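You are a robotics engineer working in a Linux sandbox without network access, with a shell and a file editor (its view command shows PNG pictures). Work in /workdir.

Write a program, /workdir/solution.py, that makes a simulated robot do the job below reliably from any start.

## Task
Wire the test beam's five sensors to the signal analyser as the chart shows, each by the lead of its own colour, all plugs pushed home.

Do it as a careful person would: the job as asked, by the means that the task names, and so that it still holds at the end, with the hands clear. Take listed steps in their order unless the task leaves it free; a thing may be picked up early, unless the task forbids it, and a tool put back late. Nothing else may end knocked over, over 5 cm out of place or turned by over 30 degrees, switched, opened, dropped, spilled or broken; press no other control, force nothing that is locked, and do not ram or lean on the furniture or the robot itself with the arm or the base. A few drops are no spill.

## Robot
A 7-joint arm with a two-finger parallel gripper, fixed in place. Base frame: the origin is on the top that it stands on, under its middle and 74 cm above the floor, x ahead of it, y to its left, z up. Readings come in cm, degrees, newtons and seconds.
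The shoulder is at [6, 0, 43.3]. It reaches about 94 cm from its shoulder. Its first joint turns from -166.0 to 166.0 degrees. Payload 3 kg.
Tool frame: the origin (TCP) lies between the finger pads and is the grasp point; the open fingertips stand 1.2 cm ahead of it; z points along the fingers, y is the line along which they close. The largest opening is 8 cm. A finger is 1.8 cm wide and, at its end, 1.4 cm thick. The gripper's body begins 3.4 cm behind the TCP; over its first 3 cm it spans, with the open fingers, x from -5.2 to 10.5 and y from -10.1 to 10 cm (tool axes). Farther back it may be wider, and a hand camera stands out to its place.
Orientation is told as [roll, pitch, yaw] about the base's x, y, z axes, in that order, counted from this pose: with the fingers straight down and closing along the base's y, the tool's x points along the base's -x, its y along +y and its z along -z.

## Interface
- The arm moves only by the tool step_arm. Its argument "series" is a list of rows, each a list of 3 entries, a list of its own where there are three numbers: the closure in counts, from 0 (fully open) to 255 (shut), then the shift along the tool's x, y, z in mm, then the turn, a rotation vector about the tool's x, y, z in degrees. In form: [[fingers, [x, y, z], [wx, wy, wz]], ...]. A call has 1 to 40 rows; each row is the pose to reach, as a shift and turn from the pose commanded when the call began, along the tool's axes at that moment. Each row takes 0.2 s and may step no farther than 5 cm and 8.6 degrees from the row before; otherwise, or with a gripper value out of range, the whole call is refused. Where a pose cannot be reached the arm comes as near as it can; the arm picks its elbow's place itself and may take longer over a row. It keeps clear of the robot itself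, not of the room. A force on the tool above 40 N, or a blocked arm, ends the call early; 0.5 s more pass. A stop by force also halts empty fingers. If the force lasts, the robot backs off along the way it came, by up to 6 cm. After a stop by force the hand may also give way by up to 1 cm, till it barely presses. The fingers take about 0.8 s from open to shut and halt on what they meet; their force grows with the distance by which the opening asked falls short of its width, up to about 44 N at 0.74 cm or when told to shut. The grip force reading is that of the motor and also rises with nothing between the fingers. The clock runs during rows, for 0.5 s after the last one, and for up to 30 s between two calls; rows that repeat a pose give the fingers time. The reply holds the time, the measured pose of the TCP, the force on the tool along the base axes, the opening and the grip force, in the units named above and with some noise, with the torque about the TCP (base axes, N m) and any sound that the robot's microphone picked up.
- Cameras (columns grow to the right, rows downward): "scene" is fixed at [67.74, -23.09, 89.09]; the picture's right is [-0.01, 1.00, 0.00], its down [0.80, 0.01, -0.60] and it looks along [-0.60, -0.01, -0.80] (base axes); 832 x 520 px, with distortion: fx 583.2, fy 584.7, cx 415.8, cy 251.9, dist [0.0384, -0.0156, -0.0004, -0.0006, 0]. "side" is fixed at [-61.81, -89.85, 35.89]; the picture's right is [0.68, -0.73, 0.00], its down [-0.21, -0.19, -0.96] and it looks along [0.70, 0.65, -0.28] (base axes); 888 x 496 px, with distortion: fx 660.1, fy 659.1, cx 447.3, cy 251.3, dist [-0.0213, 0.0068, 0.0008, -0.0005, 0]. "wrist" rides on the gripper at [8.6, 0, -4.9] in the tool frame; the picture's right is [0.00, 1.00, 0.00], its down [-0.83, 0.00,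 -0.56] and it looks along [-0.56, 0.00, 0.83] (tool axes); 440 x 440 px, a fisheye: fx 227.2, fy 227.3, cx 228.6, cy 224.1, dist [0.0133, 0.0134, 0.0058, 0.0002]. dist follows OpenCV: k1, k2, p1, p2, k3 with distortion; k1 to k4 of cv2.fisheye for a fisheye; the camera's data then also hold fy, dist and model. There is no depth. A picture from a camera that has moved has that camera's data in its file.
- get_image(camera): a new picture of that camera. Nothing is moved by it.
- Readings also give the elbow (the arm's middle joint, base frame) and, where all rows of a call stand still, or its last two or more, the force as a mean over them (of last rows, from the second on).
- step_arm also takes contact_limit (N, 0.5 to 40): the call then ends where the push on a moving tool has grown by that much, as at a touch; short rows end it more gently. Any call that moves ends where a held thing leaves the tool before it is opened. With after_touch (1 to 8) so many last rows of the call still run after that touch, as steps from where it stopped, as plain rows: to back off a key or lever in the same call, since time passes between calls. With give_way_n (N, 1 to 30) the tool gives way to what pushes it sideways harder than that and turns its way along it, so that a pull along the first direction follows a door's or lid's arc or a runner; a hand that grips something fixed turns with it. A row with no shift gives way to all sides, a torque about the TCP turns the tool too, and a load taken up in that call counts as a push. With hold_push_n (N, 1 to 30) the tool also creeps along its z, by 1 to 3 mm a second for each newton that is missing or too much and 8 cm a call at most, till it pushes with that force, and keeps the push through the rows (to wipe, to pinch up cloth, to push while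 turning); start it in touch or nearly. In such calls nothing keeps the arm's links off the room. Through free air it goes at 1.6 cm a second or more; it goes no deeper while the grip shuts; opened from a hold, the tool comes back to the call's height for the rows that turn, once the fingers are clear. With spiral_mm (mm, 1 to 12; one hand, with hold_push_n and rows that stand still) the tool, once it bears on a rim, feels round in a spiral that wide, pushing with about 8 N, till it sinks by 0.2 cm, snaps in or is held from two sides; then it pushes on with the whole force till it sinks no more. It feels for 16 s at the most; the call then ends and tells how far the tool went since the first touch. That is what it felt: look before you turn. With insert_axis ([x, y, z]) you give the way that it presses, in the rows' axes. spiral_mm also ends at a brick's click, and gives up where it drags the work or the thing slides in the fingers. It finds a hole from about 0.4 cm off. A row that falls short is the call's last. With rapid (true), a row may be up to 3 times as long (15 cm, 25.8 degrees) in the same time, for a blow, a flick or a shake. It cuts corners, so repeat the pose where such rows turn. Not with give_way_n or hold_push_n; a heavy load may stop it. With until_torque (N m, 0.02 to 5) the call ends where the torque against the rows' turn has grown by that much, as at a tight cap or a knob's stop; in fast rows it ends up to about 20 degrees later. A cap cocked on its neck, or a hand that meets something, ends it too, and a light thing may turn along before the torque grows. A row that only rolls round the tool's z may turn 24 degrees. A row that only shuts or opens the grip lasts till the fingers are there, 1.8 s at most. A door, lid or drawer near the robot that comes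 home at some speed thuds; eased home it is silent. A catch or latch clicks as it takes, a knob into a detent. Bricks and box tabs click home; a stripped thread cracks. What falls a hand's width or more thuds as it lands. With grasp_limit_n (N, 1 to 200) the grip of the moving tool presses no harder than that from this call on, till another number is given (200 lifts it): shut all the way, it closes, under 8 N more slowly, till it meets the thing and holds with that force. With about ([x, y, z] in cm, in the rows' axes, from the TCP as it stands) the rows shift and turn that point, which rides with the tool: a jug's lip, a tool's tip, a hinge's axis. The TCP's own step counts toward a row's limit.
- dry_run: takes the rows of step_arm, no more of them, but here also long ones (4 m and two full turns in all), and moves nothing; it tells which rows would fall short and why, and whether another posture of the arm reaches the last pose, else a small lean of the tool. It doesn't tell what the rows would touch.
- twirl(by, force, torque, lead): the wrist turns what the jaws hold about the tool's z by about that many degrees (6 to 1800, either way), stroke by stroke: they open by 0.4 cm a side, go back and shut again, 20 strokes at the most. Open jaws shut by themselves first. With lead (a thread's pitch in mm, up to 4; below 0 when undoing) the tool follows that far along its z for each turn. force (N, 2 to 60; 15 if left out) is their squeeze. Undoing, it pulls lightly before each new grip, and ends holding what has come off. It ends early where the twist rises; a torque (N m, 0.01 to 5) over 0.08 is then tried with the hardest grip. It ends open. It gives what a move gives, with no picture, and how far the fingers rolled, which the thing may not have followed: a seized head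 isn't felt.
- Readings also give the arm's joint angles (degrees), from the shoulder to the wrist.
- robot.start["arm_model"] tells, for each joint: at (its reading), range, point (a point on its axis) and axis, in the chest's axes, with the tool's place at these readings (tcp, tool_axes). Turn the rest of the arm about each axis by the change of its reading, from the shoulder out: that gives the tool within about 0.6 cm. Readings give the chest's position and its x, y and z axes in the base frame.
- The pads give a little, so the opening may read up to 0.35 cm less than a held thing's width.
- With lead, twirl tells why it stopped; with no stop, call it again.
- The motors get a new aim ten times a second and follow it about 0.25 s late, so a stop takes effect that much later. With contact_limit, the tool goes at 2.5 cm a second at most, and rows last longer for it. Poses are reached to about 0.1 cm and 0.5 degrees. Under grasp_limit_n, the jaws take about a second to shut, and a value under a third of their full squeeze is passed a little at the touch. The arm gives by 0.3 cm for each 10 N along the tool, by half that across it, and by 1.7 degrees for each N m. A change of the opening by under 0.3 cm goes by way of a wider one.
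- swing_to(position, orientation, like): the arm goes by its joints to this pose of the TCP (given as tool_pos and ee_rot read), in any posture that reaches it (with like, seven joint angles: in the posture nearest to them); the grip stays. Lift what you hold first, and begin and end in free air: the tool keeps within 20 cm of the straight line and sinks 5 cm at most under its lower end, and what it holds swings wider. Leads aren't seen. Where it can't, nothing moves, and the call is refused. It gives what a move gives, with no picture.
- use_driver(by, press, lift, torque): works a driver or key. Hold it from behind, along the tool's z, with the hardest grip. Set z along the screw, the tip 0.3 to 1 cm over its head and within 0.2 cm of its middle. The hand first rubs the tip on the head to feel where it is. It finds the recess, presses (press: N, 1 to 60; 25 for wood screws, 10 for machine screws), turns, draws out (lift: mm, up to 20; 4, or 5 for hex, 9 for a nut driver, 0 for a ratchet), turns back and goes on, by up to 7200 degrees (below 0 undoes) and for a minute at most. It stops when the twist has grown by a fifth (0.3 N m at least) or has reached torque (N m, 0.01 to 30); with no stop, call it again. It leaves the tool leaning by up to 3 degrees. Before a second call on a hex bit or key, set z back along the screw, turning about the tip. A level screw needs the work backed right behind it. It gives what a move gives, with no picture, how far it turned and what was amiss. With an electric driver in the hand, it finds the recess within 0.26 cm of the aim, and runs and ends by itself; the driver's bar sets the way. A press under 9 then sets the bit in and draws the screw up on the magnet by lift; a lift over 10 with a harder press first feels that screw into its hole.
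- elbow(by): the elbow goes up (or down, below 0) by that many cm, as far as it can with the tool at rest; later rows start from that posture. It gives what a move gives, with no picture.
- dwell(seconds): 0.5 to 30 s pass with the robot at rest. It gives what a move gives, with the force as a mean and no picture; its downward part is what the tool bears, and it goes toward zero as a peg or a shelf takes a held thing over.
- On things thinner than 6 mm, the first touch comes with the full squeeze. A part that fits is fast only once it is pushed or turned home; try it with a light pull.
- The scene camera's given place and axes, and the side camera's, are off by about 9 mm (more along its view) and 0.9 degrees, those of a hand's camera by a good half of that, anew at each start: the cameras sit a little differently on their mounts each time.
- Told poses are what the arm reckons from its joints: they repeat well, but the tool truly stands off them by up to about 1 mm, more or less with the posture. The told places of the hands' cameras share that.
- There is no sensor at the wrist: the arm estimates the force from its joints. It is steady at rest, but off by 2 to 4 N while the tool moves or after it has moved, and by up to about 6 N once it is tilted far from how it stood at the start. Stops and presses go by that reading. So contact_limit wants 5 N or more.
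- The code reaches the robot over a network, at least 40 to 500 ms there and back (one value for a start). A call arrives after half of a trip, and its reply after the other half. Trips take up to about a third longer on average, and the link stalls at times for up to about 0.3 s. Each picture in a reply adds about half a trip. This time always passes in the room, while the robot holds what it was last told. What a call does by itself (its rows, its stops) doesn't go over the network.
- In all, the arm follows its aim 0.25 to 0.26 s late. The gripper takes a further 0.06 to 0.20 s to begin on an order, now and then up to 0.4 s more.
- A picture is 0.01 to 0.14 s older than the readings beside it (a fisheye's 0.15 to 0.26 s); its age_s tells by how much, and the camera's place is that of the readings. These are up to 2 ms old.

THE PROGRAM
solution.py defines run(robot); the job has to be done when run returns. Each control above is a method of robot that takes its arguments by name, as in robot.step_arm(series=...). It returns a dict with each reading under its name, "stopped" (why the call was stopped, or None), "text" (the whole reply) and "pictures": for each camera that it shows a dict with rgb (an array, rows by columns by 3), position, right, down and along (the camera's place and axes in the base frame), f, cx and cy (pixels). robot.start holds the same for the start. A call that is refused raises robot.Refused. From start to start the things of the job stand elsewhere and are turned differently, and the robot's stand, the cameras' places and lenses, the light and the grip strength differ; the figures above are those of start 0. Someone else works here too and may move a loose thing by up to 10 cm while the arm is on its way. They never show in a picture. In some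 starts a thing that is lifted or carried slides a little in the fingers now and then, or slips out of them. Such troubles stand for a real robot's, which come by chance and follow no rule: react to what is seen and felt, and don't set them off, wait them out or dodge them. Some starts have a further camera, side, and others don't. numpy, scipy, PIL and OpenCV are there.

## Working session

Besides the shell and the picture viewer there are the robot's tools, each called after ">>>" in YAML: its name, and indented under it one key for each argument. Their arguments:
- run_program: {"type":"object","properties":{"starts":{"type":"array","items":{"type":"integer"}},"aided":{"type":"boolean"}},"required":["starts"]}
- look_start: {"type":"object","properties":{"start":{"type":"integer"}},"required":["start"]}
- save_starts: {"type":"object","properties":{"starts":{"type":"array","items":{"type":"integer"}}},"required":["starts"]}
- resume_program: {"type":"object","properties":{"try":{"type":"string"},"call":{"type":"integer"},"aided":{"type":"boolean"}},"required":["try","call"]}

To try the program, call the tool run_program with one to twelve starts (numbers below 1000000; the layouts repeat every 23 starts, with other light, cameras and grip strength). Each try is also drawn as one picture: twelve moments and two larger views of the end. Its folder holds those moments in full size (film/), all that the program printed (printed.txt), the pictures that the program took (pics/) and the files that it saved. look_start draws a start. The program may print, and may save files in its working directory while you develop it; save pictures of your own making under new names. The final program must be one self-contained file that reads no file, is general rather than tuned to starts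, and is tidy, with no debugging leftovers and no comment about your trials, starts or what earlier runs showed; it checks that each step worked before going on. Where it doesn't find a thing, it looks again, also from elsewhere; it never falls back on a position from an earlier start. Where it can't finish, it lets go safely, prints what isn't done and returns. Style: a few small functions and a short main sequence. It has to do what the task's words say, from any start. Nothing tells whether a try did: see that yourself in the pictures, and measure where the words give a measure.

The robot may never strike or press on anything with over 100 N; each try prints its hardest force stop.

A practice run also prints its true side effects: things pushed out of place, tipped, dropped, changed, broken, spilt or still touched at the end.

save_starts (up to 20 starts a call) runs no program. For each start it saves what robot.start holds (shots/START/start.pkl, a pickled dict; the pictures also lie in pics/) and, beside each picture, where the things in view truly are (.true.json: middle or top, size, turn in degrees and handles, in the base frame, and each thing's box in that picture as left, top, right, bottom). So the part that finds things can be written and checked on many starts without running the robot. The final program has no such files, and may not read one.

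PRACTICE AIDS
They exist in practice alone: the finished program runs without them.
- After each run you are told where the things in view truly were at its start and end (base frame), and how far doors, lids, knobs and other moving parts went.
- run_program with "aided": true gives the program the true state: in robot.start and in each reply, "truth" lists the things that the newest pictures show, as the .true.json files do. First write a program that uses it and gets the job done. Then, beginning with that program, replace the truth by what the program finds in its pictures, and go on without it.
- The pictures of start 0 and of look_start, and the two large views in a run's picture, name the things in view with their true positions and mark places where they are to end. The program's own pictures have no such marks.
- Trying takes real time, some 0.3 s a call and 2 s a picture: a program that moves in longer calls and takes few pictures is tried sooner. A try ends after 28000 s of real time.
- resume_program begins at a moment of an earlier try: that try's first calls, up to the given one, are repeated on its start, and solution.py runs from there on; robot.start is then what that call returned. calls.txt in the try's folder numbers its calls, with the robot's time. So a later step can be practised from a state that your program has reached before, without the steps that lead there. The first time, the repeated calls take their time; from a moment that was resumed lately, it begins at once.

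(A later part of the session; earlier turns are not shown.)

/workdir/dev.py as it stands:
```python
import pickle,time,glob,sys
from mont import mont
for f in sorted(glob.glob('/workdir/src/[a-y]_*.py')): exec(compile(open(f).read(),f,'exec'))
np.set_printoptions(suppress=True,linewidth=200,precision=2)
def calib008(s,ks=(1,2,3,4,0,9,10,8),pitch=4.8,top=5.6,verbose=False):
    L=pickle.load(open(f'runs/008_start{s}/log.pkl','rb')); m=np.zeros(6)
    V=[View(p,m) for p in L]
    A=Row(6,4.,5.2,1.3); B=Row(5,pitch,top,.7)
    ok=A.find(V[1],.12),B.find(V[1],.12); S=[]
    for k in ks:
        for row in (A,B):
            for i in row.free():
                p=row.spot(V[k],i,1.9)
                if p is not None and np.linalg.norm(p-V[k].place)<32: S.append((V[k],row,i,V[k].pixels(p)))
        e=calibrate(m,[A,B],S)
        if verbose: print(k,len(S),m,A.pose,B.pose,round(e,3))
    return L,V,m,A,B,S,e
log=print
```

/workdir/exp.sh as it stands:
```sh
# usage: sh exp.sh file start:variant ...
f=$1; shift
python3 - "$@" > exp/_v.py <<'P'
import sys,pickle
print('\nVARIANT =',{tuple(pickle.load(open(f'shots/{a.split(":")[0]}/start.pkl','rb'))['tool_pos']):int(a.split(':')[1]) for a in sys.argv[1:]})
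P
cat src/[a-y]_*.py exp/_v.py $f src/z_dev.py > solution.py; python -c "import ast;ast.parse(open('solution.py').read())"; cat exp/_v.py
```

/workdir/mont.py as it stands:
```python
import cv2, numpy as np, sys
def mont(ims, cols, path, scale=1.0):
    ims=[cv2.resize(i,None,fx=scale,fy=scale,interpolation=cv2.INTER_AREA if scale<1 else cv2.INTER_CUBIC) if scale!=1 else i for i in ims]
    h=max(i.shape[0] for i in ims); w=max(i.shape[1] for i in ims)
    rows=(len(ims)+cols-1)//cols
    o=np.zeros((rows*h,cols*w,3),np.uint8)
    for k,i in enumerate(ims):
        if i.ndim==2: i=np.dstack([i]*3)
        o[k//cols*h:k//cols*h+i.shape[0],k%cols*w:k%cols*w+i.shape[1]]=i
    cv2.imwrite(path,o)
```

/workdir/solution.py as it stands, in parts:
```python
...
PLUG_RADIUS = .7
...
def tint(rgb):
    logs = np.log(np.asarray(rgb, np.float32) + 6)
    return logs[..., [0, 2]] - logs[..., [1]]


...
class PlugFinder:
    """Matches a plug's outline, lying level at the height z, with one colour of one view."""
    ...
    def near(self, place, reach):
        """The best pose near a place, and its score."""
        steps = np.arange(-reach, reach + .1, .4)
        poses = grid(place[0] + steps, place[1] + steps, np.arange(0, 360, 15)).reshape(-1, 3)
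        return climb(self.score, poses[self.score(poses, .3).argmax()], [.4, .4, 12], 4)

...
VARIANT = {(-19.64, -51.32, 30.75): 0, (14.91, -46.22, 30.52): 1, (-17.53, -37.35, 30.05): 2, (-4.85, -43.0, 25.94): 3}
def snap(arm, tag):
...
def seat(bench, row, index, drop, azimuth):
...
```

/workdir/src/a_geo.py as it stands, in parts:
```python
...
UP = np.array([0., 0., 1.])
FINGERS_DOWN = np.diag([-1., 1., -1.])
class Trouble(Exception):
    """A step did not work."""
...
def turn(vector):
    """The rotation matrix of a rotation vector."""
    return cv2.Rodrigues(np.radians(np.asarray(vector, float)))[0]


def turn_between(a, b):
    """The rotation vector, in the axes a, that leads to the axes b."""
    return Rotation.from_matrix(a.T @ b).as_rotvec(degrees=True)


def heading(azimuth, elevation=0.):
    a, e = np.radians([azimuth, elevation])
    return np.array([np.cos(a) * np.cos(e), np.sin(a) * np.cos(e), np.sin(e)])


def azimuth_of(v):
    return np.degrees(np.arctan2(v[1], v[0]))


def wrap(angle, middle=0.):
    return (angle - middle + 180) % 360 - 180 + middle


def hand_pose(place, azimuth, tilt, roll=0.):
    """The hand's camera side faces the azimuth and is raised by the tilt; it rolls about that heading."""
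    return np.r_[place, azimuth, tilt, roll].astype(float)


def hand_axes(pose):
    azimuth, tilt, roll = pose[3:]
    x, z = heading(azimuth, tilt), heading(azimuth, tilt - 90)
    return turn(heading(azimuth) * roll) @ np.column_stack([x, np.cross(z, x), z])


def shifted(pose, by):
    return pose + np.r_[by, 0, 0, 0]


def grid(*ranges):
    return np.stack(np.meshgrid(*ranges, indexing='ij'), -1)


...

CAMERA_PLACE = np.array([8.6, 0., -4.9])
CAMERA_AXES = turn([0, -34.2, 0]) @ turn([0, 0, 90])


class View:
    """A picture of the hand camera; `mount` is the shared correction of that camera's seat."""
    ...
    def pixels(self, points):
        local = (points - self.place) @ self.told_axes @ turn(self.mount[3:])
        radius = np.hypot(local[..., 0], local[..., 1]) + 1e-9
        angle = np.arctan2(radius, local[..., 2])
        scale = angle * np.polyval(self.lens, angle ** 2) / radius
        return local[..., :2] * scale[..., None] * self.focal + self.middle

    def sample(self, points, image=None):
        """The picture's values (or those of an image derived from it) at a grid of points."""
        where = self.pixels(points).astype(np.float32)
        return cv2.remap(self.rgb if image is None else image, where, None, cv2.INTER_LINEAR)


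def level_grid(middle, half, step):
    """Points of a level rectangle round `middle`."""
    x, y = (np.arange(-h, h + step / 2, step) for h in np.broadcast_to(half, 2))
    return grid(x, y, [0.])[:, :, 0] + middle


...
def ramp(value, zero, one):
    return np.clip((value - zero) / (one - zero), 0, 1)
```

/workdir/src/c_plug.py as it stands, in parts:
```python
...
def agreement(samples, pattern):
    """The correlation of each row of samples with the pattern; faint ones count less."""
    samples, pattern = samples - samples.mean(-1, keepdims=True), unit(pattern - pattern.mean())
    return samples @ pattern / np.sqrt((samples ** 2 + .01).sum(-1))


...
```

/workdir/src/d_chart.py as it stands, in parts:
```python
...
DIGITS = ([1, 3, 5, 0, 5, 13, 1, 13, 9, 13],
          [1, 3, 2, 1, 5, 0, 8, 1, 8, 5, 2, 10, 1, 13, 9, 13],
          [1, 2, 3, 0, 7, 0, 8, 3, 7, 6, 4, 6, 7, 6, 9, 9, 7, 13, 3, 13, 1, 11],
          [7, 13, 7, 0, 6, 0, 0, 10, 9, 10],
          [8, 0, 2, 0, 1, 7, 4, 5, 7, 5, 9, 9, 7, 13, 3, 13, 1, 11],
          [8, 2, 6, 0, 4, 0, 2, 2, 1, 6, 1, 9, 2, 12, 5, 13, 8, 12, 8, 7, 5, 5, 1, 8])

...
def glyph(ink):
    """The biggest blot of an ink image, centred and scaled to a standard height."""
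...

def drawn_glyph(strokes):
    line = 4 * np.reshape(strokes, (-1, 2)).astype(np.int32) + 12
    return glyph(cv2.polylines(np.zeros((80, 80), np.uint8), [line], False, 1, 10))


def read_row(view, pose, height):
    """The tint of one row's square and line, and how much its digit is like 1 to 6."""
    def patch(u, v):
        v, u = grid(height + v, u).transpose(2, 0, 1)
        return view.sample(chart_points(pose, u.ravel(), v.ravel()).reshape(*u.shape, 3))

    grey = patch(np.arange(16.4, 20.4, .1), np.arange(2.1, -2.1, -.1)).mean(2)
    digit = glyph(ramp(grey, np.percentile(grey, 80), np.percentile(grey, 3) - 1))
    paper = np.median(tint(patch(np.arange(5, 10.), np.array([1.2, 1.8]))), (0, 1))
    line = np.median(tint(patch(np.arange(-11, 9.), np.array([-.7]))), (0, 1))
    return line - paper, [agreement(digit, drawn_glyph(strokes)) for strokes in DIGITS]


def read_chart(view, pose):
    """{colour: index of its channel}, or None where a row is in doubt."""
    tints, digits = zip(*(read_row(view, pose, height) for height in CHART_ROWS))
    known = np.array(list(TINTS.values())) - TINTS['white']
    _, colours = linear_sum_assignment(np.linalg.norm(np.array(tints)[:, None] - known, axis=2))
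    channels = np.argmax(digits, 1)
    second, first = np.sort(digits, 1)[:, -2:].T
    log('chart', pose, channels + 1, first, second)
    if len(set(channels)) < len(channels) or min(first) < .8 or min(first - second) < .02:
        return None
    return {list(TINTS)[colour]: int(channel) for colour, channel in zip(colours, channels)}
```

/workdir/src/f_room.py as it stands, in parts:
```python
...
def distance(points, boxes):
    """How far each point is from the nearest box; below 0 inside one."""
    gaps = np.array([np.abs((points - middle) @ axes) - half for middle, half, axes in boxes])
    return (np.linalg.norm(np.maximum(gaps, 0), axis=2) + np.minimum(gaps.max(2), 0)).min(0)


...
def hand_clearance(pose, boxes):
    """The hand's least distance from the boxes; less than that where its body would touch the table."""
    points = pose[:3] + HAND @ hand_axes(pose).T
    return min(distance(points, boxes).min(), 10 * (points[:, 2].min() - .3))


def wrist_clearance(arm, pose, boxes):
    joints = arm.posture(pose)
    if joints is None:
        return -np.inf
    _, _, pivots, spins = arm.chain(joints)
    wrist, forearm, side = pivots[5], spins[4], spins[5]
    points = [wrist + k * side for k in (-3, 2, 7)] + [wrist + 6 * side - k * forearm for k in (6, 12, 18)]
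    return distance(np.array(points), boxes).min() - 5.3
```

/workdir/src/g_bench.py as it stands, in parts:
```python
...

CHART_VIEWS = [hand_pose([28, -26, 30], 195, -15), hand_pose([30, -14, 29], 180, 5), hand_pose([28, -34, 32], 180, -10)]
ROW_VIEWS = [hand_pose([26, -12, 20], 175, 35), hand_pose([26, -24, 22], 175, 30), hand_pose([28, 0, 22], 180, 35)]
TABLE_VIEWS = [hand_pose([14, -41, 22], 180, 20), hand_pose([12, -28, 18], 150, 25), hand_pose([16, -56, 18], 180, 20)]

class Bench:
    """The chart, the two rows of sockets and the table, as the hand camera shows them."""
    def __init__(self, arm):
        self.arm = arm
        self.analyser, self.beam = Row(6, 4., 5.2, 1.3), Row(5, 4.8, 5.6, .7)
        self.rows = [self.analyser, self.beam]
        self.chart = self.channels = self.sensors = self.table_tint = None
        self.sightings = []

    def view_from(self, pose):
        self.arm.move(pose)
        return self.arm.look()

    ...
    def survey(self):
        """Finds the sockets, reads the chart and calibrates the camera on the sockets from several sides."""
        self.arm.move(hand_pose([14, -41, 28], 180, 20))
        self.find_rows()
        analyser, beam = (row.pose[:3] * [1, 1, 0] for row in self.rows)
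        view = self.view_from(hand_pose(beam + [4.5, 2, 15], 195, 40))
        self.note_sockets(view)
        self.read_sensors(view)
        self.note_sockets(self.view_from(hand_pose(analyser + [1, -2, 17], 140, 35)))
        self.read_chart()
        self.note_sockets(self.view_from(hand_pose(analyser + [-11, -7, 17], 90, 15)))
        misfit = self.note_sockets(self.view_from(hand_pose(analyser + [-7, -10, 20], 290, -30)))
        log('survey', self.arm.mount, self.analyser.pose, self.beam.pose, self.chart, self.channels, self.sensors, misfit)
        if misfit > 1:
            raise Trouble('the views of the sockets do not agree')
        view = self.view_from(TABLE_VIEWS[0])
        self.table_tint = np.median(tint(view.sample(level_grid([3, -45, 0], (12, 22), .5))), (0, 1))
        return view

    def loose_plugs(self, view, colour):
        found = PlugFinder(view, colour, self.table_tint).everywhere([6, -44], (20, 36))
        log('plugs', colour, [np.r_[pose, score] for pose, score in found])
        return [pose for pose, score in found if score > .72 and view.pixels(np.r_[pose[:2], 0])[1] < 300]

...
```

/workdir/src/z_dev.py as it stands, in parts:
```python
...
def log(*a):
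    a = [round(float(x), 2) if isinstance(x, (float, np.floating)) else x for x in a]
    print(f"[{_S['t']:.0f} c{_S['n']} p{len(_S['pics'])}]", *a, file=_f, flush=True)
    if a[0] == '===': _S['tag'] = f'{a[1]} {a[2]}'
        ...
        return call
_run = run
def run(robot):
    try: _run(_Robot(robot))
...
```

View /workdir/v/a.png

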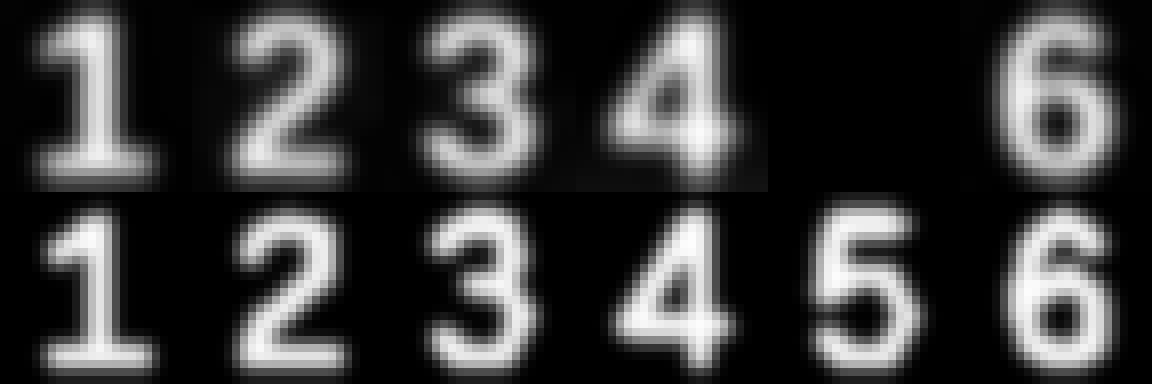

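```bash
cd /workdir; cat > d14.py <<'E'
from dev import *
G=pickle.load(open('v/digits.pkl','rb'))
gl=lambda g: glyph(ramp(g,np.percentile(g,80),np.percentile(g,3)-1))
def drawn(strokes,k,th):
    line=(np.reshape(strokes,(-1,2))*[k,4]+12).astype(np.int32)
    return glyph(cv2.polylines(np.zeros((80,80),np.uint8),[line],False,1,th))
D=[list(d) for d in DIGITS]
D[4]=[8,0,2,0,1,6,4,5,7,5,9,9,7,13,3,13,1,11]
D[5]=[8,2,6,0,4,0,2,2,1,6,1,9,2,12,5,13,8,12,9,9,8,6,5,5,1,7]
for DD in (DIGITS,D):
 for k in (4,4.3,4.6):
  for th in (10,):
    T=[drawn(s,k,th) for s in DD]
    out=[]
    for n in (1,2,3,4,6):
        S=np.array([[agreement(gl(g),t) for t in T] for m,g,_ in G if m==n])
        own=S[:,n-1]; other=np.delete(S,n-1,1).max(1)
        out.append(f'{n}: {np.sort(own)[:3]} {np.sort(own-other)[:3]}')
    print(k,th,*out)
# loop test
def loop(g):
    ink=(ramp(g,np.percentile(g,80),np.percentile(g,3)-1)>.5).astype(np.uint8)
    return cv2.connectedComponents(1-np.pad(ink,1),connectivity=4)[0]>2
for n in (1,2,3,4,6): print(n,[int(loop(g)) for m,g,_ in G if m==n])
E
python d14.py
```

```text
4 10 1: [0.86 0.86 0.86] [0.22 0.23 0.23] 2: [0.32 0.53 0.67] [-0.12 -0.09 -0.04] 3: [0.34 0.89 0.89] [-0.18  0.16  0.17] 4: [0.87 0.87 0.88] [0.15 0.15 0.16] 6: [0.84 0.85 0.85] [-0.04 -0.03 -0.03]
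4.3 10 1: [0.86 0.86 0.86] [0.24 0.25 0.25] 2: [0.31 0.51 0.63] [-0.12 -0.09 -0.08] 3: [0.35 0.89 0.89] [-0.18  0.17  0.17] 4: [0.88 0.89 0.89] [0.18 0.19 0.19] 6: [0.86 0.86 0.87] [-0.03 -0.01 -0.01]
4.6 10 1: [0.84 0.84 0.84] [0.24 0.25 0.25] 2: [0.31 0.51 0.6 ] [-0.1  -0.1  -0.08] 3: [0.35 0.88 0.88] [-0.18  0.17  0.17] 4: [0.88 0.88 0.89] [0.2  0.21 0.21] 6: [0.85 0.86 0.86] [-0.03 -0.01 -0.01]
4 10 1: [0.86 0.86 0.86] [0.22 0.23 0.23] 2: [0.32 0.53 0.67] [-0.13 -0.05 -0.05] 3: [0.34 0.89 0.89] [-0.2   0.16  0.16] 4: [0.87 0.87 0.88] [0.18 0.18 0.19] 6: [0.89 0.89 0.89] [0.03 0.04 0.04]
4.3 10 1: [0.86 0.86 0.86] [0.24 0.25 0.25] 2: [0.31 0.51 0.63] [-0.14 -0.08 -0.07] 3: [0.35 0.89 0.89] [-0.2   0.15  0.16] 4: [0.88 0.89 0.89] [0.21 0.22 0.23] 6: [0.89 0.9  0.9 ] [0.04 0.04 0.04]
4.6 10 1: [0.84 0.84 0.84] [0.24 0.25 0.25] 2: [0.31 0.51 0.6 ] [-0.1  -0.1  -0.06] 3: [0.35 0.88 0.88] [-0.18  0.17  0.17] 4: [0.88 0.88 0.89] [0.25 0.26 0.26] 6: [0.88 0.88 0.88] [0.04 0.04 0.04]
1 [0, 0, 0, 0, 0, 0, 0, 0, 0, 0, 0, 0, 0, 0, 0, 0, 0, 0, 0, 0, 0, 0, 0, 0, 0, 0, 0]
2 [0, 0, 0, 0, 0, 0, 0, 0, 0, 0, 0, 0, 0, 0, 0, 0, 0, 0, 0, 0, 0, 0, 0, 0, 1, 0, 1]
3 [0, 0, 0, 0, 0, 0, 0, 0, 0, 0, 0, 0, 0, 0, 0, 0, 0, 0, 0, 0, 0, 0, 0, 0, 0, 0, 0]
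4 [1, 1, 1, 1, 1, 1, 1, 1, 1, 1, 1, 1, 1, 1, 1, 1, 1, 1, 1, 1, 1, 1, 1, 1, 1, 1, 1]
6 [1, 1, 1, 1, 1, 1, 1, 1, 1, 1, 1, 1, 1, 1, 1, 1, 1, 1, 1, 1, 1, 1, 1, 1, 1, 1, 1]
```

```bash
cd /workdir; cp -r src src_old; python - <<'E'
import re
def sub(f,a,b):
    t=open(f).read(); assert t.count(a)==1,(f,a,t.count(a)); open(f,'w').write(t.replace(a,b))
f='src/d_chart.py'
sub(f,"[8, 0, 2, 0, 1, 7, 4, 5,","[8, 0, 2, 0, 1, 6, 4, 5,")
sub(f,"8, 12, 8, 7, 5, 5, 1, 8])","8, 12, 9, 9, 8, 6, 5, 5, 1, 7])")
sub(f,'''def drawn_glyph(strokes):
    line = 4 * np.reshape(strokes, (-1, 2)).astype(np.int32) + 12
    return glyph(cv2.polylines(np.zeros((80, 80), np.uint8), [line], False, 1, 10))
''','''def digit_scores(ink):
    """How much an ink image is like each of the digits 1 to 6, by its shape and by whether it has a loop."""
    looped = cv2.connectedComponents(np.pad(np.uint8(ink < .5), 1, constant_values=1), connectivity=4)[0] > 2
    lines = [np.int32(np.reshape(strokes, (-1, 2)) * [4.3, 4] + 12) for strokes in DIGITS]
    drawn = [cv2.polylines(np.zeros((80, 80), np.uint8), [line], False, 1, 10) for line in lines]
    return [agreement(glyph(ink), glyph(image)) - .1 * (looped != (digit in (4, 6)))
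            for digit, image in enumerate(drawn, 1)]
''')
sub(f,'''    digit = glyph(ramp(grey, np.percentile(grey, 80), np.percentile(grey, 3) - 1))
''','')
sub(f,"return line - paper, [agreement(digit, drawn_glyph(strokes)) for strokes in DIGITS]","return line - paper, digit_scores(ramp(grey, np.percentile(grey, 80), np.percentile(grey, 3) - 1))")
sub(f,"min(first - second) < .02","min(first - second) < .05")
sub('src/a_geo.py','''CAMERA_PLACE = np.array([8.6, 0., -4.9])
CAMERA_AXES = turn([0, -34.2, 0]) @ turn([0, 0, 90])


''','')
t=open('src/f_room.py').read(); open('src/f_room.py','w').write(t[:t.index('\n\ndef wrist_clearance')])
sub('src/g_bench.py',"hand_pose([30, -14, 29], 180, 5)","hand_pose([28, -16, 31], 185, -15)")
E
cat > src/e_arm.py <<'E'


# ---------------------------------------------------------------- the arm

def unwound(pose, last_joint=-70):
    """The pose with its azimuth counted through the range of the last joint."""
    return np.r_[pose[:3], wrap(pose[3], azimuth_of(pose) + 180 - last_joint), pose[4:]]


def winding(pose):
    """The hand's azimuth, counted from the way the arm points."""
    return unwound(pose)[3] - azimuth_of(pose)


class Arm:
    def __init__(self, robot):
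        self.robot, self.reply, self.closure = robot, robot.start, 0
        self.mount = np.zeros(6)

    @property
    def place(self):
        return np.array(self.reply['tool_pos'], float)

    @property
    def axes(self):
        return Rotation.from_euler('xyz', self.reply['ee_rot'], degrees=True).as_matrix() @ FINGERS_DOWN

    @property
    def pose(self):
        x, y, z = self.axes.T
        tilt = np.degrees(np.arctan2(x[2], -z[2]))
        return hand_pose(self.place, azimuth_of(y) + 90, tilt, -np.degrees(np.arcsin(y[2])))

    @property
    def width(self):
        return self.reply['width']

    def way(self, poses, step, ease):
        """Poses a step apart at most on straight ways through the given ones, smoothed over `ease` of them."""
        stages = [unwound(self.pose, self.reply['joint angles'][6])] * ease
        for pose in map(unwound, poses):
            change = pose - stages[-1]
            count = int(np.ceil(max(np.linalg.norm(change[:3]) / step, np.linalg.norm(change[3:]) / 7.5, .1)))
            stages.extend(np.linspace(stages[-1], pose, count + 1)[1:])
        stages += stages[-1:] * (ease + 1)
        return [np.mean(stages[last - ease:last], 0) for last in range(ease + 1, len(stages) + 1)]

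    def glide(self, *poses, step=3.5, ease=1, **limits):
        """Goes through the poses, `step` a row; tells whether it got to the last."""
        stages = self.way(poses, step, ease)
        for part in np.array_split(stages, (len(stages) + 39) // 40):
            rows = [[self.closure, (10 * (stage[:3] - self.place) @ self.axes).tolist(),
                     turn_between(self.axes, hand_axes(stage)).tolist()] for stage in part]
            self.reply = self.robot.step_arm(series=rows, **limits)
            if self.reply['stopped'] or np.linalg.norm(self.place - part[-1][:3]) > 1.4:
                return False
        return np.linalg.norm(self.place - poses[-1][:3]) < .6

    def move(self, *poses, **pace):
        if not self.glide(*poses, **pace):
            log('short', poses[-1], self.pose, self.reply['joint angles'], self.reply['text'][-400:])
            raise Trouble(self.reply['stopped'] or 'a pose is out of reach')

    def stand(self, rows, **limits):
        self.reply = self.robot.step_arm(series=[[self.closure, [0, 0, 0], [0, 0, 0]]] * rows, **limits)

    def aim_fingers(self, width):
        """The fingers go to this opening during the next move."""
        self.closure = int(np.clip(round(255 * (1 - width / 8)), 0, 255))

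    def set_fingers(self, width):
        self.aim_fingers(width)
        self.stand(3)

    def raise_elbow(self):
        self.reply = self.robot.elbow(by=30)

    def look(self):
        self.reply = self.robot.dwell(seconds=.5)
        return View(self.robot.get_image(camera='wrist')['pictures']['wrist'], self.mount)
E
cat > src/h_job.py <<'E'


# ---------------------------------------------------------------- picking a plug up

TILT = 45
OPENING = 2.1
GRIP_POINT = -.65
SAFE_HEIGHT = 18
# Ways to grip a lying plug, as (yaw, tilt, roll). A slanted grasp is fit for plugging in; the others only move it.
SLANTED = [(yaw, TILT, 0) for yaw in (0, 10, -10, 20, -20)]
UPRIGHT = [(flip + yaw, tilt, roll) for roll, yaw, tilt, flip in
           product((0, 10, -10), (0, 20, -20, 40, -40, 60, -60), (0, 20, -20), (0, 180))]


def opening(yaw):
    return OPENING + 2.6 * abs(np.sin(np.radians(yaw)))


def grasp_pose(plug, yaw=0, tilt=TILT, roll=0):
    """The hand round the body of a plug (x, y, azimuth) that lies on the table, fingertips on the table."""
    pose = hand_pose(np.r_[plug[:2], 0] + GRIP_POINT * heading(plug[2]), plug[2] + yaw, tilt, roll)
    fingertips = np.array(list(product((-1, 1), (-1, 1), [1]))) * [.9, opening(yaw) / 2 + 1.2, 1.2]
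    height = .04 - (fingertips @ hand_axes(pose).T)[:, 2].min()
    sideways = (height - PLUG_RADIUS) * np.tan(np.radians(roll)) * heading(pose[3] - 90)
    return shifted(pose, height * UP + sideways - .21 * tilt / TILT * heading(pose[3]))


def over(grasp):
    return shifted(grasp, 5.5 * UP - 3.5 * grasp[4] / TILT * heading(grasp[3]))


def at_height(pose, height):
    return np.r_[pose[:2], height, pose[3:]]


def grasp_room(grasp, boxes):
    if not 100 < winding(grasp) < 345:
        return -1
    return min(hand_clearance(pose, boxes) for pose in (grasp, shifted(grasp, 2 * UP), over(grasp)))


def finger_room(bench, view, plug, style):
    """The sideways shift of a grasp that keeps the fingertips off other things, and how much is still under them."""
    grasp = grasp_pose(plug, *style)
    ahead, side = heading(grasp[3]), heading(grasp[3] - 90)
    along, across = grid(np.arange(-.8, 1.25, .1), np.arange(-4.5, 4.51, .05)).transpose(2, 0, 1)
    points = np.r_[grasp[:2], .5] + along[..., None] * ahead + across[..., None] * side
    foreign = np.abs((points[..., :2] - plug[:2]) @ heading(plug[2] + 90)[:2]) > PLUG_RADIUS + .25
    clutter = (bench.clutter(view, points) * foreign).mean(0)
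    shifts = np.arange(-.3, .31, .05)
    under = np.array([clutter[abs(abs(across[0] - shift) - opening(style[0]) / 2 - .75) < .8].mean()
                      for shift in shifts])
    best = np.argmin(under + .1 * abs(shifts))
    return shifts[best] * side, under[best]


def grasp_options(bench, colour):
    """(plug, style) for the loose plugs of this colour that the hand can get at, the best first."""
    boxes = bench.boxes()
    for view in bench.table_views():
        options = []
        for plug, score in bench.loose_plugs(view, colour):
            style = next((style for style in SLANTED + UPRIGHT if grasp_room(grasp_pose(plug, *style), boxes) > .8), None)
            if style:
                cost = 10 * finger_room(bench, view, plug, style)[1] + 30 * max(.76 - score, 0)
                options.append((cost + (abs(style[0]) / 10 if style in SLANTED else 5), plug, style))
        log('options', options)
        if options:
            return [option[1:] for option in sorted(options, key=lambda option: option[0])]
    return []


def flatten(bench, plug, style):
    """Presses the cable down just behind a plug, since a stiff lead can prop its plug up on the pin."""
    arm, press = bench.arm, shifted(grasp_pose(plug, *style), .45 * UP - 3.5 * heading(plug[2]))
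    if hand_clearance(press, bench.boxes()) > .8:
        arm.aim_fingers(0)
        arm.move(at_height(press, SAFE_HEIGHT), shifted(press, 7 * UP + 2 * heading(plug[2])), ease=3)
        arm.glide(shifted(press, 1.2 * UP), step=.5, contact_limit=9)
        arm.glide(press, step=.15, contact_limit=7)
        log('flattened', arm.place - press[:3])
        arm.move(shifted(arm.pose, 4 * UP))


def pick_up(bench, colour, plug, style):
    """Takes a close look at the plug, grips it and lifts it off the table; gives how far it lies from the TCP."""
    arm, watch = bench.arm, over(grasp_pose(plug, *style))
    arm.aim_fingers(opening(style[0]))
    arm.move(at_height(watch, max(min(arm.place[2], SAFE_HEIGHT), watch[2])), watch, ease=3)
    view = arm.look()
    plug, score = PlugFinder(view, colour, bench.table_tint).near(plug, 1.6)
    shift, under = finger_room(bench, view, plug, style)
    grasp = shifted(grasp_pose(plug, *style), shift)
    log('close', plug, score, shift, under)
    if score < .72 or abs(wrap(grasp[3] - watch[3])) > 35 or grasp_room(grasp, bench.boxes()) < .4:
        raise Trouble(f'the {colour} plug is not where it was')
    arm.move(shifted(grasp, 1.8 * UP), ease=3)
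    arm.glide(shifted(grasp, -.2 * UP), step=.12, contact_limit=7)
    height = arm.place[2] - grasp[2]
    if height > .9:
        raise Trouble(f'the fingers did not get round the {colour} plug')
    arm.glide(shifted(arm.pose, .05 * UP))
    arm.set_fingers(0)
    log('gripped', height, arm.width)
    bench.held = style, max(height, 0)
    arm.move(over(grasp))
    if style not in SLANTED or height > .45 or not 1.15 < arm.width < 1.4:
        raise Trouble(f'the {colour} plug is not held well')
    return PLUG_RADIUS - grasp[2] - height - .05


def free_spot(bench, colour):
    """A clear place (x, y, azimuth) for a plug whose lead runs from there to its channel."""
    socket, boxes = bench.analyser.socket(bench.channels[colour]), bench.boxes()

    def cost(spot):
        points = level_grid(np.r_[spot[:2], .4], 6, .25)
        weights = np.exp(-((points[..., :2] - spot[:2]) ** 2).sum(2) / 18)
        crowded = np.average(bench.clutter(bench.table, points, colour), weights=weights)
        return (100 * crowded + .5 * max(3 - spot[0], 0) + abs(spot[2] - 225) / 20
                + 10 * (grasp_room(grasp_pose(spot), boxes) < 3))

    return min((np.r_[(socket + reach * heading(azimuth))[:2], azimuth]
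                for reach, azimuth in product((28, 30, 32), range(195, 246, 5))), key=cost)


def lay_down(bench, colour):
    """Puts the plug that the hand holds on a clear place."""
    arm, (style, height), spot = bench.arm, bench.held, free_spot(bench, colour)
    grasp = shifted(grasp_pose(spot, *style), height * UP)
    arm.move(at_height(shifted(grasp, -6 * heading(spot[2])), SAFE_HEIGHT), shifted(grasp, 3 * UP), ease=3)
    arm.glide(grasp, step=.2, contact_limit=7)
    arm.set_fingers(arm.width + 1.2)
    arm.move(over(grasp))


# ---------------------------------------------------------------- carrying it

HANGING_HEIGHT = 52
# How a hanging lead is laid down: how far its upper end is past the place for the lower one, and how high
LANDING = [(-8, 48), (-4, 44), (5, 41), (12, 37)]


def upright_at(place):
    """The hand at a place with its plug pointing down, turned as far outwards as the last joint allows."""
    return hand_pose(place, min(azimuth_of(place) + 380, 350), TILT - 90)


def lay_out(bench, colour, above):
    """Lifts the lead clear, turns the hand round, and lays the far end on a clear place on the way to a socket."""
    arm, spot = bench.arm, free_spot(bench, colour)
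    log('spot', spot)
    start = unwound(arm.pose)
    middle = np.clip(start[:2] - 14 * heading(start[3])[:2], [0, -62], [10, -36])
    arm.move(hand_pose([*middle, HANGING_HEIGHT], min(start[3], 280), min(start[4], 20)), step=2.5, ease=6)
    ways = [upright_at(np.r_[spot[:2], height] - past * heading(spot[2])) for past, height in LANDING]
    ways = [shifted(pose, 3.5 * heading(pose[3])) for pose in ways]
    arm.move(at_height(ways[0], HANGING_HEIGHT - 2), step=2, ease=6)
    snap(bench, 'hang')
    arm.move(*ways[1:], step=1.5, ease=4)
    arm.move(at_height(above, 26), above, step=2, ease=4)


def carry(bench, colour, above):
    """Takes the second plug of a lead along the rows to its socket."""
    arm = bench.arm
    arm.move(at_height(arm.pose, 13), hand_pose([11, -40, 16], 290, -20), ease=3)
    span = np.linalg.norm(bench.analyser.socket(bench.channels[colour]) - above[:3])
    way = [hand_pose([20, -22, 21], 340, TILT - 90)]
    if span < ROUND_SPAN:
        boxes = bench.boxes()
        way = [next(pose for pose in (upright_at([x, y, 21]) for x in range(30, 15, -1)) if hand_clearance(pose, boxes) > 2.5)
               for y in (-34, -22, -8)]
    arm.move(*way, at_height(above, 20), above, step=2.5, ease=3)


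def come_back(arm):
    """Brings the hand up and, from the rows of sockets, back over the open table."""
    pose = arm.pose
    if pose[0] > 15 and pose[4] < -30:
        arm.move(at_height(pose, max(pose[2], 26)), upright_at([21, min(pose[1], -24), 27]), upright_at([14, -41, 26]), ease=3)
    elif pose[2] < SAFE_HEIGHT - 2:
        arm.move(at_height(pose, SAFE_HEIGHT))


# ---------------------------------------------------------------- plugging it in

PIN_AHEAD = 2.3 - GRIP_POINT + .21
PIN_DEPTH = .95


def plugging_pose(socket, azimuth, drop):
    """The hand with the tip of the pin on a socket; the plug's axis is `drop` from the TCP."""
    return hand_pose(socket + PIN_AHEAD * UP - drop * heading(azimuth), azimuth, TILT - 90)


def plugging_azimuth(bench, row, index):
    """The way the hand faces at a socket: square to the row, unless the chart or other plugs are in the way."""
    boxes = bench.boxes()

    def merit(azimuth):
        pose = shifted(plugging_pose(row.socket(index), azimuth, -.85), -PIN_DEPTH * UP)
        return (min(hand_clearance(pose, boxes), 1.5) - abs(azimuth - square) / 100
                - max(wrap(azimuth - azimuth_of(pose)) - 50, 0) / 10)

    square = row.pose[3] + 90
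    azimuth = max(square + np.arange(-35, 36, 5), key=merit)
    log('azimuth', azimuth - square, merit(azimuth))
    return azimuth


def push_home(arm, touch):
    """Pushes the pin down from the pose `touch`; feels round for the hole where it lands on the rim."""
    arm.move(shifted(touch, 1.6 * UP), ease=3)
    arm.move(shifted(touch, 1.2 * UP))
    arm.glide(shifted(touch, -(PIN_DEPTH + 1) * UP), step=.15, contact_limit=17)
    log('pushed', arm.place - touch[:3], arm.reply['force'], 'snap' in arm.reply['text'])
    if 'snap' not in arm.reply['text']:
        arm.glide(shifted(arm.pose, .2 * UP))
        arm.stand(2, hold_push_n=16, spiral_mm=5, insert_axis=(-UP @ arm.axes).tolist())
        log('spiral', arm.place - touch[:3], arm.reply['text'])
    return 'snap' in arm.reply['text']


def beside(seat):
    """The hand drawn back from a plug that stands in its socket."""
    return shifted(seat, 4.5 * UP + 2.8 * heading(seat[3]))


def plug_in(bench, colour, row, index, drop, bring):
    """Brings the held plug over the socket by the way `bring`, pushes it home and lets go."""
    arm, azimuth = bench.arm, plugging_azimuth(bench, row, index)
    bring(bench, colour, shifted(plugging_pose(row.socket(index), azimuth, drop), 8.5 * UP - 1.5 * heading(azimuth)))
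    socket = row.spot(arm.look(), index, .6)
    log('socket', row.socket(index), None if socket is None else socket - row.socket(index), arm.width)
    snap(bench, 'above')
    if arm.width < 1:
        raise Trouble(f'the {colour} plug slipped')
    socket = row.socket(index) if socket is None else socket
    for ahead in (0, .6, -.6):
        if push_home(arm, plugging_pose(socket + ahead * heading(azimuth), azimuth, drop)):
            row.filled[index] = colour, arm.pose, drop
            arm.set_fingers(OPENING + .5)
            return arm.move(beside(arm.pose))
        arm.move(shifted(arm.pose, 2 * UP))
    raise Trouble(f'the {colour} plug did not go into its socket')


def pull_out(bench, row, index):
    """Takes a seated plug as it was held when it went in; gives how far it lies from the TCP."""
    arm, (_, seat, drop) = bench.arm, row.filled[index]
    arm.aim_fingers(OPENING + .5)
    arm.move(upright_at([14, -41, 26]), upright_at([21, min(seat[1], -24), 27]), at_height(beside(seat), 26), beside(seat), ease=3)
    arm.move(shifted(seat, .1 * UP), step=.4, contact_limit=10)
    arm.set_fingers(0)
    bench.held = SLANTED[0], 0
    del row.filled[index]
    arm.move(shifted(arm.pose, 2.5 * UP), step=.25)
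    arm.move(at_height(arm.pose, 22))
    return drop


# ---------------------------------------------------------------- the job

PATIENCE = 7


def plug_next_end(bench, colour, failures):
    """Plugs a loose end of the lead in; where none is in reach, begins anew with the end that is seated."""
    options = grasp_options(bench, colour)
    seated = [(row, index) for row, index in bench.ends(colour) if index in row.filled]
    if seated and (not options or failures % 4 == 3):
        drop = pull_out(bench, *seated.pop())
    elif options:
        plug, style = options[failures % len(options)]
        if seated or failures:
            flatten(bench, plug, style)
        drop = pick_up(bench, colour, plug, style)
    else:
        raise Trouble(f'no {colour} plug is in reach')
    plug_in(bench, colour, *bench.open_ends(colour)[0], drop, carry if seated else lay_out)


def free_hand(bench, colour):
    """Lays down whatever the hand still holds, and brings it back over the table."""
    arm = bench.arm
    try:
        come_back(arm)
        if arm.closure == 255 and arm.width > .2:
            lay_down(bench, colour)
            come_back(arm)
    except (Trouble, arm.robot.Refused) as trouble:
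        log('TROUBLE in free_hand', trouble)
        arm.set_fingers(OPENING + .5)
        arm.glide(shifted(arm.pose, 10 * UP))


def connect(bench, colour):
    failures = 0
    while bench.open_ends(colour) and failures < PATIENCE:
        try:
            log('===', colour, failures)
            plug_next_end(bench, colour, failures)
        except (Trouble, bench.arm.robot.Refused) as trouble:
            log('TROUBLE', trouble)
            failures += 1
        free_hand(bench, colour)
        snap(bench, 'after')


def run(robot):
    bench = Bench(Arm(robot))
    bench.survey()
    for colour in ORDER:
        connect(bench, colour)
    for pose in ([14, -41, 28], 180, 20), ([24, -24, 30], 175, 30), ([28, 0, 30], 180, 35), ([24, -24, 30], 175, 30):
        bench.view_from(hand_pose(*pose))
    bench.arm.move(hand_pose([10, -45, 30], 180, 0))
    snap(bench, 'end')


ORDER = ['yellow', 'blue', 'red', 'white', 'green']
ROUND_SPAN = 0
E
python - <<'E'
def sub(f,a,b):
    t=open(f).read(); assert t.count(a)==1,(f,a,t.count(a)); open(f,'w').write(t.replace(a,b))
f='src/g_bench.py'
sub(f,"self.chart = self.channels = self.sensors = self.table_tint = None","self.chart = self.channels = self.sensors = self.table = self.table_tint = self.held = None")
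sub(f,"        self.arm.move(pose)\n","        self.arm.move(pose, ease=2)\n")
sub(f,'''        view = self.view_from(TABLE_VIEWS[0])
        self.table_tint = np.median(tint(view.sample(level_grid([3, -45, 0], (12, 22), .5))), (0, 1))
        return view
''','''
    def ends(self, colour):
        return [(self.analyser, self.channels[colour]), (self.beam, self.sensors[colour])]

    def open_ends(self, colour):
        return [(row, index) for row, index in self.ends(colour) if index not in row.filled]

    def table_views(self):
        """Views of the table from one place after another, as long as more are asked for."""
        self.arm.move(TABLE_VIEWS[0], ease=2)
        self.arm.raise_elbow()
        self.table = self.arm.look()
        self.table_tint = np.median(tint(self.table.sample(level_grid([3, -45, 0], (12, 22), .5))), (0, 1))
        yield self.table
        yield from map(self.view_from, TABLE_VIEWS[1:])
''')
sub(f,"return [pose for pose, score in found if score > .72 and view.pixels(np.r_[pose[:2], 0])[1] < 300]",
"return [(pose, score) for pose, score in found if score > .66 and view.pixels(np.r_[pose[:2], 0])[1] < 300\n                and distance(np.array([[*pose[:2], 1]]), self.boxes())[0] > 1]")
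sub(f,"hand_pose([12, -28, 18], 150, 25), hand_pose([16, -56, 18], 180, 20)","hand_pose([10, -30, 24], 150, 25), hand_pose([22, -56, 22], 180, 15)")
f='src/z_dev.py'
sub(f,"_run = run\n",'''def snap(bench, tag):
    keep = _S['tag']; _S['tag'] = keep + ' ' + tag
    r = bench.arm.robot.get_image(camera='scene') if tag in SNAPS else None
    _S['tag'] = keep
    if r and r.get('truth'): log(tag, bench.arm.pose, [(t['centre'], t.get('tilt'), t.get('top_z')) for t in r['truth'] if t['name'].startswith(keep.split()[0])])
SNAPS = ('after', 'end', 'above')
_run = run
''')
E
cat > exp/e2.py <<'E'
_r0 = run
def run(robot):
    global ROUND_SPAN
    ROUND_SPAN = VARIANT[tuple(robot.start['tool_pos'])]
    _r0(robot)
E
sh exp.sh exp/e2.py 0:0 12:26 2:99 19:0; python -m pyflakes solution.py 2>/dev/null | head
```

```text
VARIANT = {(-19.64, -51.32, 30.75): 0, (-17.53, -37.35, 30.05): 26, (14.91, -46.22, 30.52): 99, (-4.85, -43.0, 25.94): 0}
```

>>> run_program:
  starts: [0,12,2,19]
  aided: true

```text
start 0: the program ran to its end; ended at 721 s after 339 calls; force stops 0; side effects: hk blue lead a on the floor; hk blue lead b on the floor; hk green lead is still touched; picture: runs/013_start0/film.png
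truly, at the start (base frame, cm): red lead middle [-7.1, -31.8, 0.3]; red plug middle [-8.8, -18.9, 0.7], turned 180.0 degrees; red plug middle [-4.8, -18.9, 0.7], turned 0.0 degrees; yellow lead middle [9.3, -60.9, 0.3]; yellow plug middle [-3.6, -62.9, 0.7], turned -90.0 degrees; yellow plug middle [-3.6, -58.9, 0.7], turned 90.0 degrees; green lead middle [0.0, -31.9, 0.3]; green plug middle [-2.0, -18.9, 0.7], turned 180.0 degrees; green plug middle [1.9, -18.9, 0.7], turned 0.0 degrees; blue lead middle [11.5, -51.8, 0.3]; blue plug middle [-1.1, -55.0, 0.7], turned -85.0 degrees; blue plug middle [-1.5, -51.0, 0.7], turned 96.0 degrees; white lead middle [7.1, -33.2, 0.3]; white plug middle [5.0, -20.2, 0.7], turned 180.0 degrees; white plug middle [8.9, -20.3, 0.7], turned 0.0 degrees
truly, at the end (base frame, cm): red lead middle [19.0, -3.2, 8.0]; red plug middle [23.0, -20.2, 6.5], turned 175.0 degrees; red plug middle [22.5, 13.0, 6.9], turned 95.0 degrees; yellow lead middle [20.6, -7.6, 8.3]; yellow plug middle [22.5, 8.2, 7.0], turned -89.0 degrees; yellow plug middle [23.1, -24.3, 6.5], turned -179.0 degrees; green lead middle [16.6, -6.3, 10.2]; green plug middle [22.9, -16.3, 6.5], turned -173.0 degrees; green plug middle [22.5, 3.4, 6.9], turned 39.0 degrees; blue lead middle [5.8, -90.5, -73.3]; blue plug middle [10.6, -80.1, -73.3], turned -6.0 degrees; blue plug middle [6.7, -82.9, -73.3], turned -150.0 degrees; white lead middle [18.2, -16.1, 7.0]; white plug middle [23.2, -28.2, 6.5], turned 148.0 degrees; white plug middle [22.5, -6.2, 6.9], turned 44.0 degrees; signal analyser middle [23.2, -26.3, 2.6], turned -89.0 degrees
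truly, parts that move: desk lamp switch slides from 0 (shut) to 2 (open) mm: -0 at the start, -0 to -0 on the way, -0 at the end

start 12: the program ran to its end; ended at 805 s after 346 calls; force stops 0; side effects: hk green lead is still touched; picture: runs/013_start12/film.png
truly, at the start (base frame, cm): red lead middle [-7.1, -31.8, 0.3]; red plug middle [-8.8, -18.9, 0.7], turned 180.0 degrees; red plug middle [-4.8, -18.9, 0.7], turned 0.0 degrees; yellow lead middle [9.3, -60.9, 0.3]; yellow plug middle [-3.6, -62.9, 0.7], turned -90.0 degrees; yellow plug middle [-3.6, -58.9, 0.7], turned 90.0 degrees; green lead middle [0.0, -31.9, 0.3]; green plug middle [-2.0, -18.9, 0.7], turned 180.0 degrees; green plug middle [1.9, -18.9, 0.7], turned 0.0 degrees; blue lead middle [11.5, -51.8, 0.3]; blue plug middle [-1.0, -55.1, 0.7], turned -84.0 degrees; blue plug middle [-1.5, -51.2, 0.7], turned 96.0 degrees; white lead middle [7.1, -31.8, 0.3]; white plug middle [4.8, -18.9, 0.7], turned 180.0 degrees; white plug middle [8.8, -18.9, 0.7], turned 0.0 degrees
truly, at the end (base frame, cm): red lead middle [19.3, -2.1, 7.6]; red plug middle [22.5, 13.0, 6.9], turned -176.0 degrees; red plug middle [22.7, -19.3, 6.5], turned -155.0 degrees; yellow lead middle [20.4, -6.8, 7.6]; yellow plug middle [22.5, 8.2, 6.9], turned -140.0 degrees; yellow plug middle [22.4, -23.3, 6.5], turned 146.0 degrees; green lead middle [16.0, -8.2, 12.1]; green plug middle [23.0, -15.3, 6.5], turned -171.0 degrees; green plug middle [22.5, 3.4, 6.9], turned 147.0 degrees; blue lead middle [20.1, -17.7, 8.6]; blue plug middle [22.5, -1.4, 6.9], turned -76.0 degrees; blue plug middle [21.6, -35.3, 6.5], turned 122.0 degrees; white lead middle [21.3, -19.9, 8.3]; white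 plug middle [22.2, -27.3, 6.5], turned 147.0 degrees; white plug middle [22.4, -6.2, 7.0], turned 20.0 degrees; signal analyser middle [22.3, -25.3, 2.6], turned -94.0 degrees
truly, parts that move: desk lamp switch slides from 0 (shut) to 2 (open) mm: -0 at the start, -0 to -0 on the way, -0 at the end

start 2: the program ran to its end; ended at 859 s after 394 calls; force stops 0; side effects: hk yellow lead is still touched; picture: runs/013_start2/film.png
truly, at the start (base frame, cm): red lead middle [-7.2, -32.1, 0.3]; red plug middle [-8.9, -19.2, 0.7], turned 180.0 degrees; red plug middle [-4.9, -19.2, 0.7], turned 0.0 degrees; yellow lead middle [15.2, -61.5, 0.3]; yellow plug middle [2.2, -63.1, 0.7], turned -92.0 degrees; yellow plug middle [2.4, -59.1, 0.7], turned 88.0 degrees; green lead middle [0.0, -31.9, 0.3]; green plug middle [-2.0, -18.9, 0.7], turned 180.0 degrees; green plug middle [1.9, -18.9, 0.7], turned 0.0 degrees; blue lead middle [11.9, -52.9, 0.3]; blue plug middle [-0.9, -55.0, 0.7], turned -89.0 degrees; blue plug middle [-1.0, -51.1, 0.7], turned 91.0 degrees; white lead middle [7.1, -31.8, 0.3]; white plug middle [4.8, -18.9, 0.7], turned 180.0 degrees; white plug middle [8.8, -18.9, 0.7], turned 0.0 degrees; signal analyser middle [22.7, -25.5, 2.6], turned -89.0 degrees
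truly, at the end (base frame, cm): red lead middle [18.5, -3.1, 8.8]; red plug middle [22.5, 13.0, 7.0], turned -155.0 degrees; red plug middle [22.5, -19.5, 6.5], turned -156.0 degrees; yellow lead middle [19.1, -7.7, 8.2]; yellow plug middle [22.6, -23.5, 6.5], turned 177.0 degrees; yellow plug middle [22.5, 8.2, 7.0], turned 154.0 degrees; green lead middle [-0.4, -31.7, 0.3]; green plug middle [-0.2, -18.8, 0.7], turned 165.0 degrees; green plug middle [1.6, -19.0, 0.7], turned 0.0 degrees; blue lead middle [-12.5, -52.0, -21.5]; blue plug middle [-11.9, -51.6, -45.7], turned -50.0 degrees; blue plug middle [-11.7, -52.8, 1.5], turned -4.0 degrees; white lead middle [17.6, -16.5, 6.9]; white plug middle [22.5, -6.2, 6.9], turned -86.0 degrees; white plug middle [22.7, -27.5, 6.5], turned 163.0 degrees; signal analyser middle [22.7, -25.5, 2.6], turned -89.0 degrees
truly, parts that move: desk lamp switch slides from 0 (shut) to 2 (open) mm: -0 at the start, -0 to -0 on the way, -0 at the end

start 19: the program ran to its end; ended at 957 s after 405 calls; force stops 1, the hardest at 40 N; side effects: hk red lead is still touched; hk green lead is still touched; picture: runs/013_start19/film.png
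truly, at the start (base frame, cm): red lead middle [-7.1, -31.8, 0.3]; red plug middle [-8.8, -18.9, 0.7], turned 180.0 degrees; red plug middle [-4.8, -18.9, 0.7], turned 0.0 degrees; yellow lead middle [9.3, -61.0, 0.3]; yellow plug middle [-3.6, -62.9, 0.7], turned -90.0 degrees; yellow plug middle [-3.6, -58.9, 0.7], turned 90.0 degrees; green lead middle [0.1, -31.9, 0.3]; green plug middle [-2.0, -18.9, 0.7], turned 180.0 degrees; green plug middle [2.0, -18.9, 0.7], turned 0.0 degrees; blue lead middle [10.0, -53.5, 0.3]; blue plug middle [-2.9, -55.4, 0.7], turned -91.0 degrees; blue plug middle [-2.8, -51.4, 0.7], turned 89.0 degrees; white lead middle [7.2, -33.8, 0.3]; white plug middle [5.0, -20.9, 0.7], turned -180.0 degrees; white plug middle [8.9, -20.8, 0.7], turned 1.0 degrees; signal analyser middle [22.3, -25.2, 2.6], turned -93.0 degrees
truly, at the end (base frame, cm): red lead middle [18.8, -2.6, 7.8]; red plug middle [22.6, -19.2, 6.5], turned -174.0 degrees; red plug middle [22.5, 13.0, 7.0], turned 64.0 degrees; yellow lead middle [20.0, -7.1, 7.9]; yellow plug middle [22.5, 8.2, 7.0], turned -84.0 degrees; yellow plug middle [22.4, -23.2, 6.5], turned 179.0 degrees; green lead middle [16.6, -8.2, 10.6]; green plug middle [22.7, -15.2, 6.5], turned -170.0 degrees; green plug middle [22.5, 3.4, 6.9], turned 45.0 degrees; blue lead middle [23.5, -19.6, 7.5]; blue plug middle [21.8, -35.2, 6.5], turned -112.0 degrees; blue plug middle [22.5, -1.4, 7.0], turned -104.0 degrees; white lead middle [17.6, -15.6, 6.8]; white plug middle [22.2, -27.2, 6.5], turned 159.0 degrees; white plug middle [22.5, -6.2, 6.9], turned 22.0 degrees; signal analyser middle [22.3, -25.2, 2.6], turned -93.0 degrees
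truly, parts that move: desk lamp switch slides from 0 (shut) to 2 (open) mm: -0 at the start, -0 to -0 on the way, -0 at the end
```

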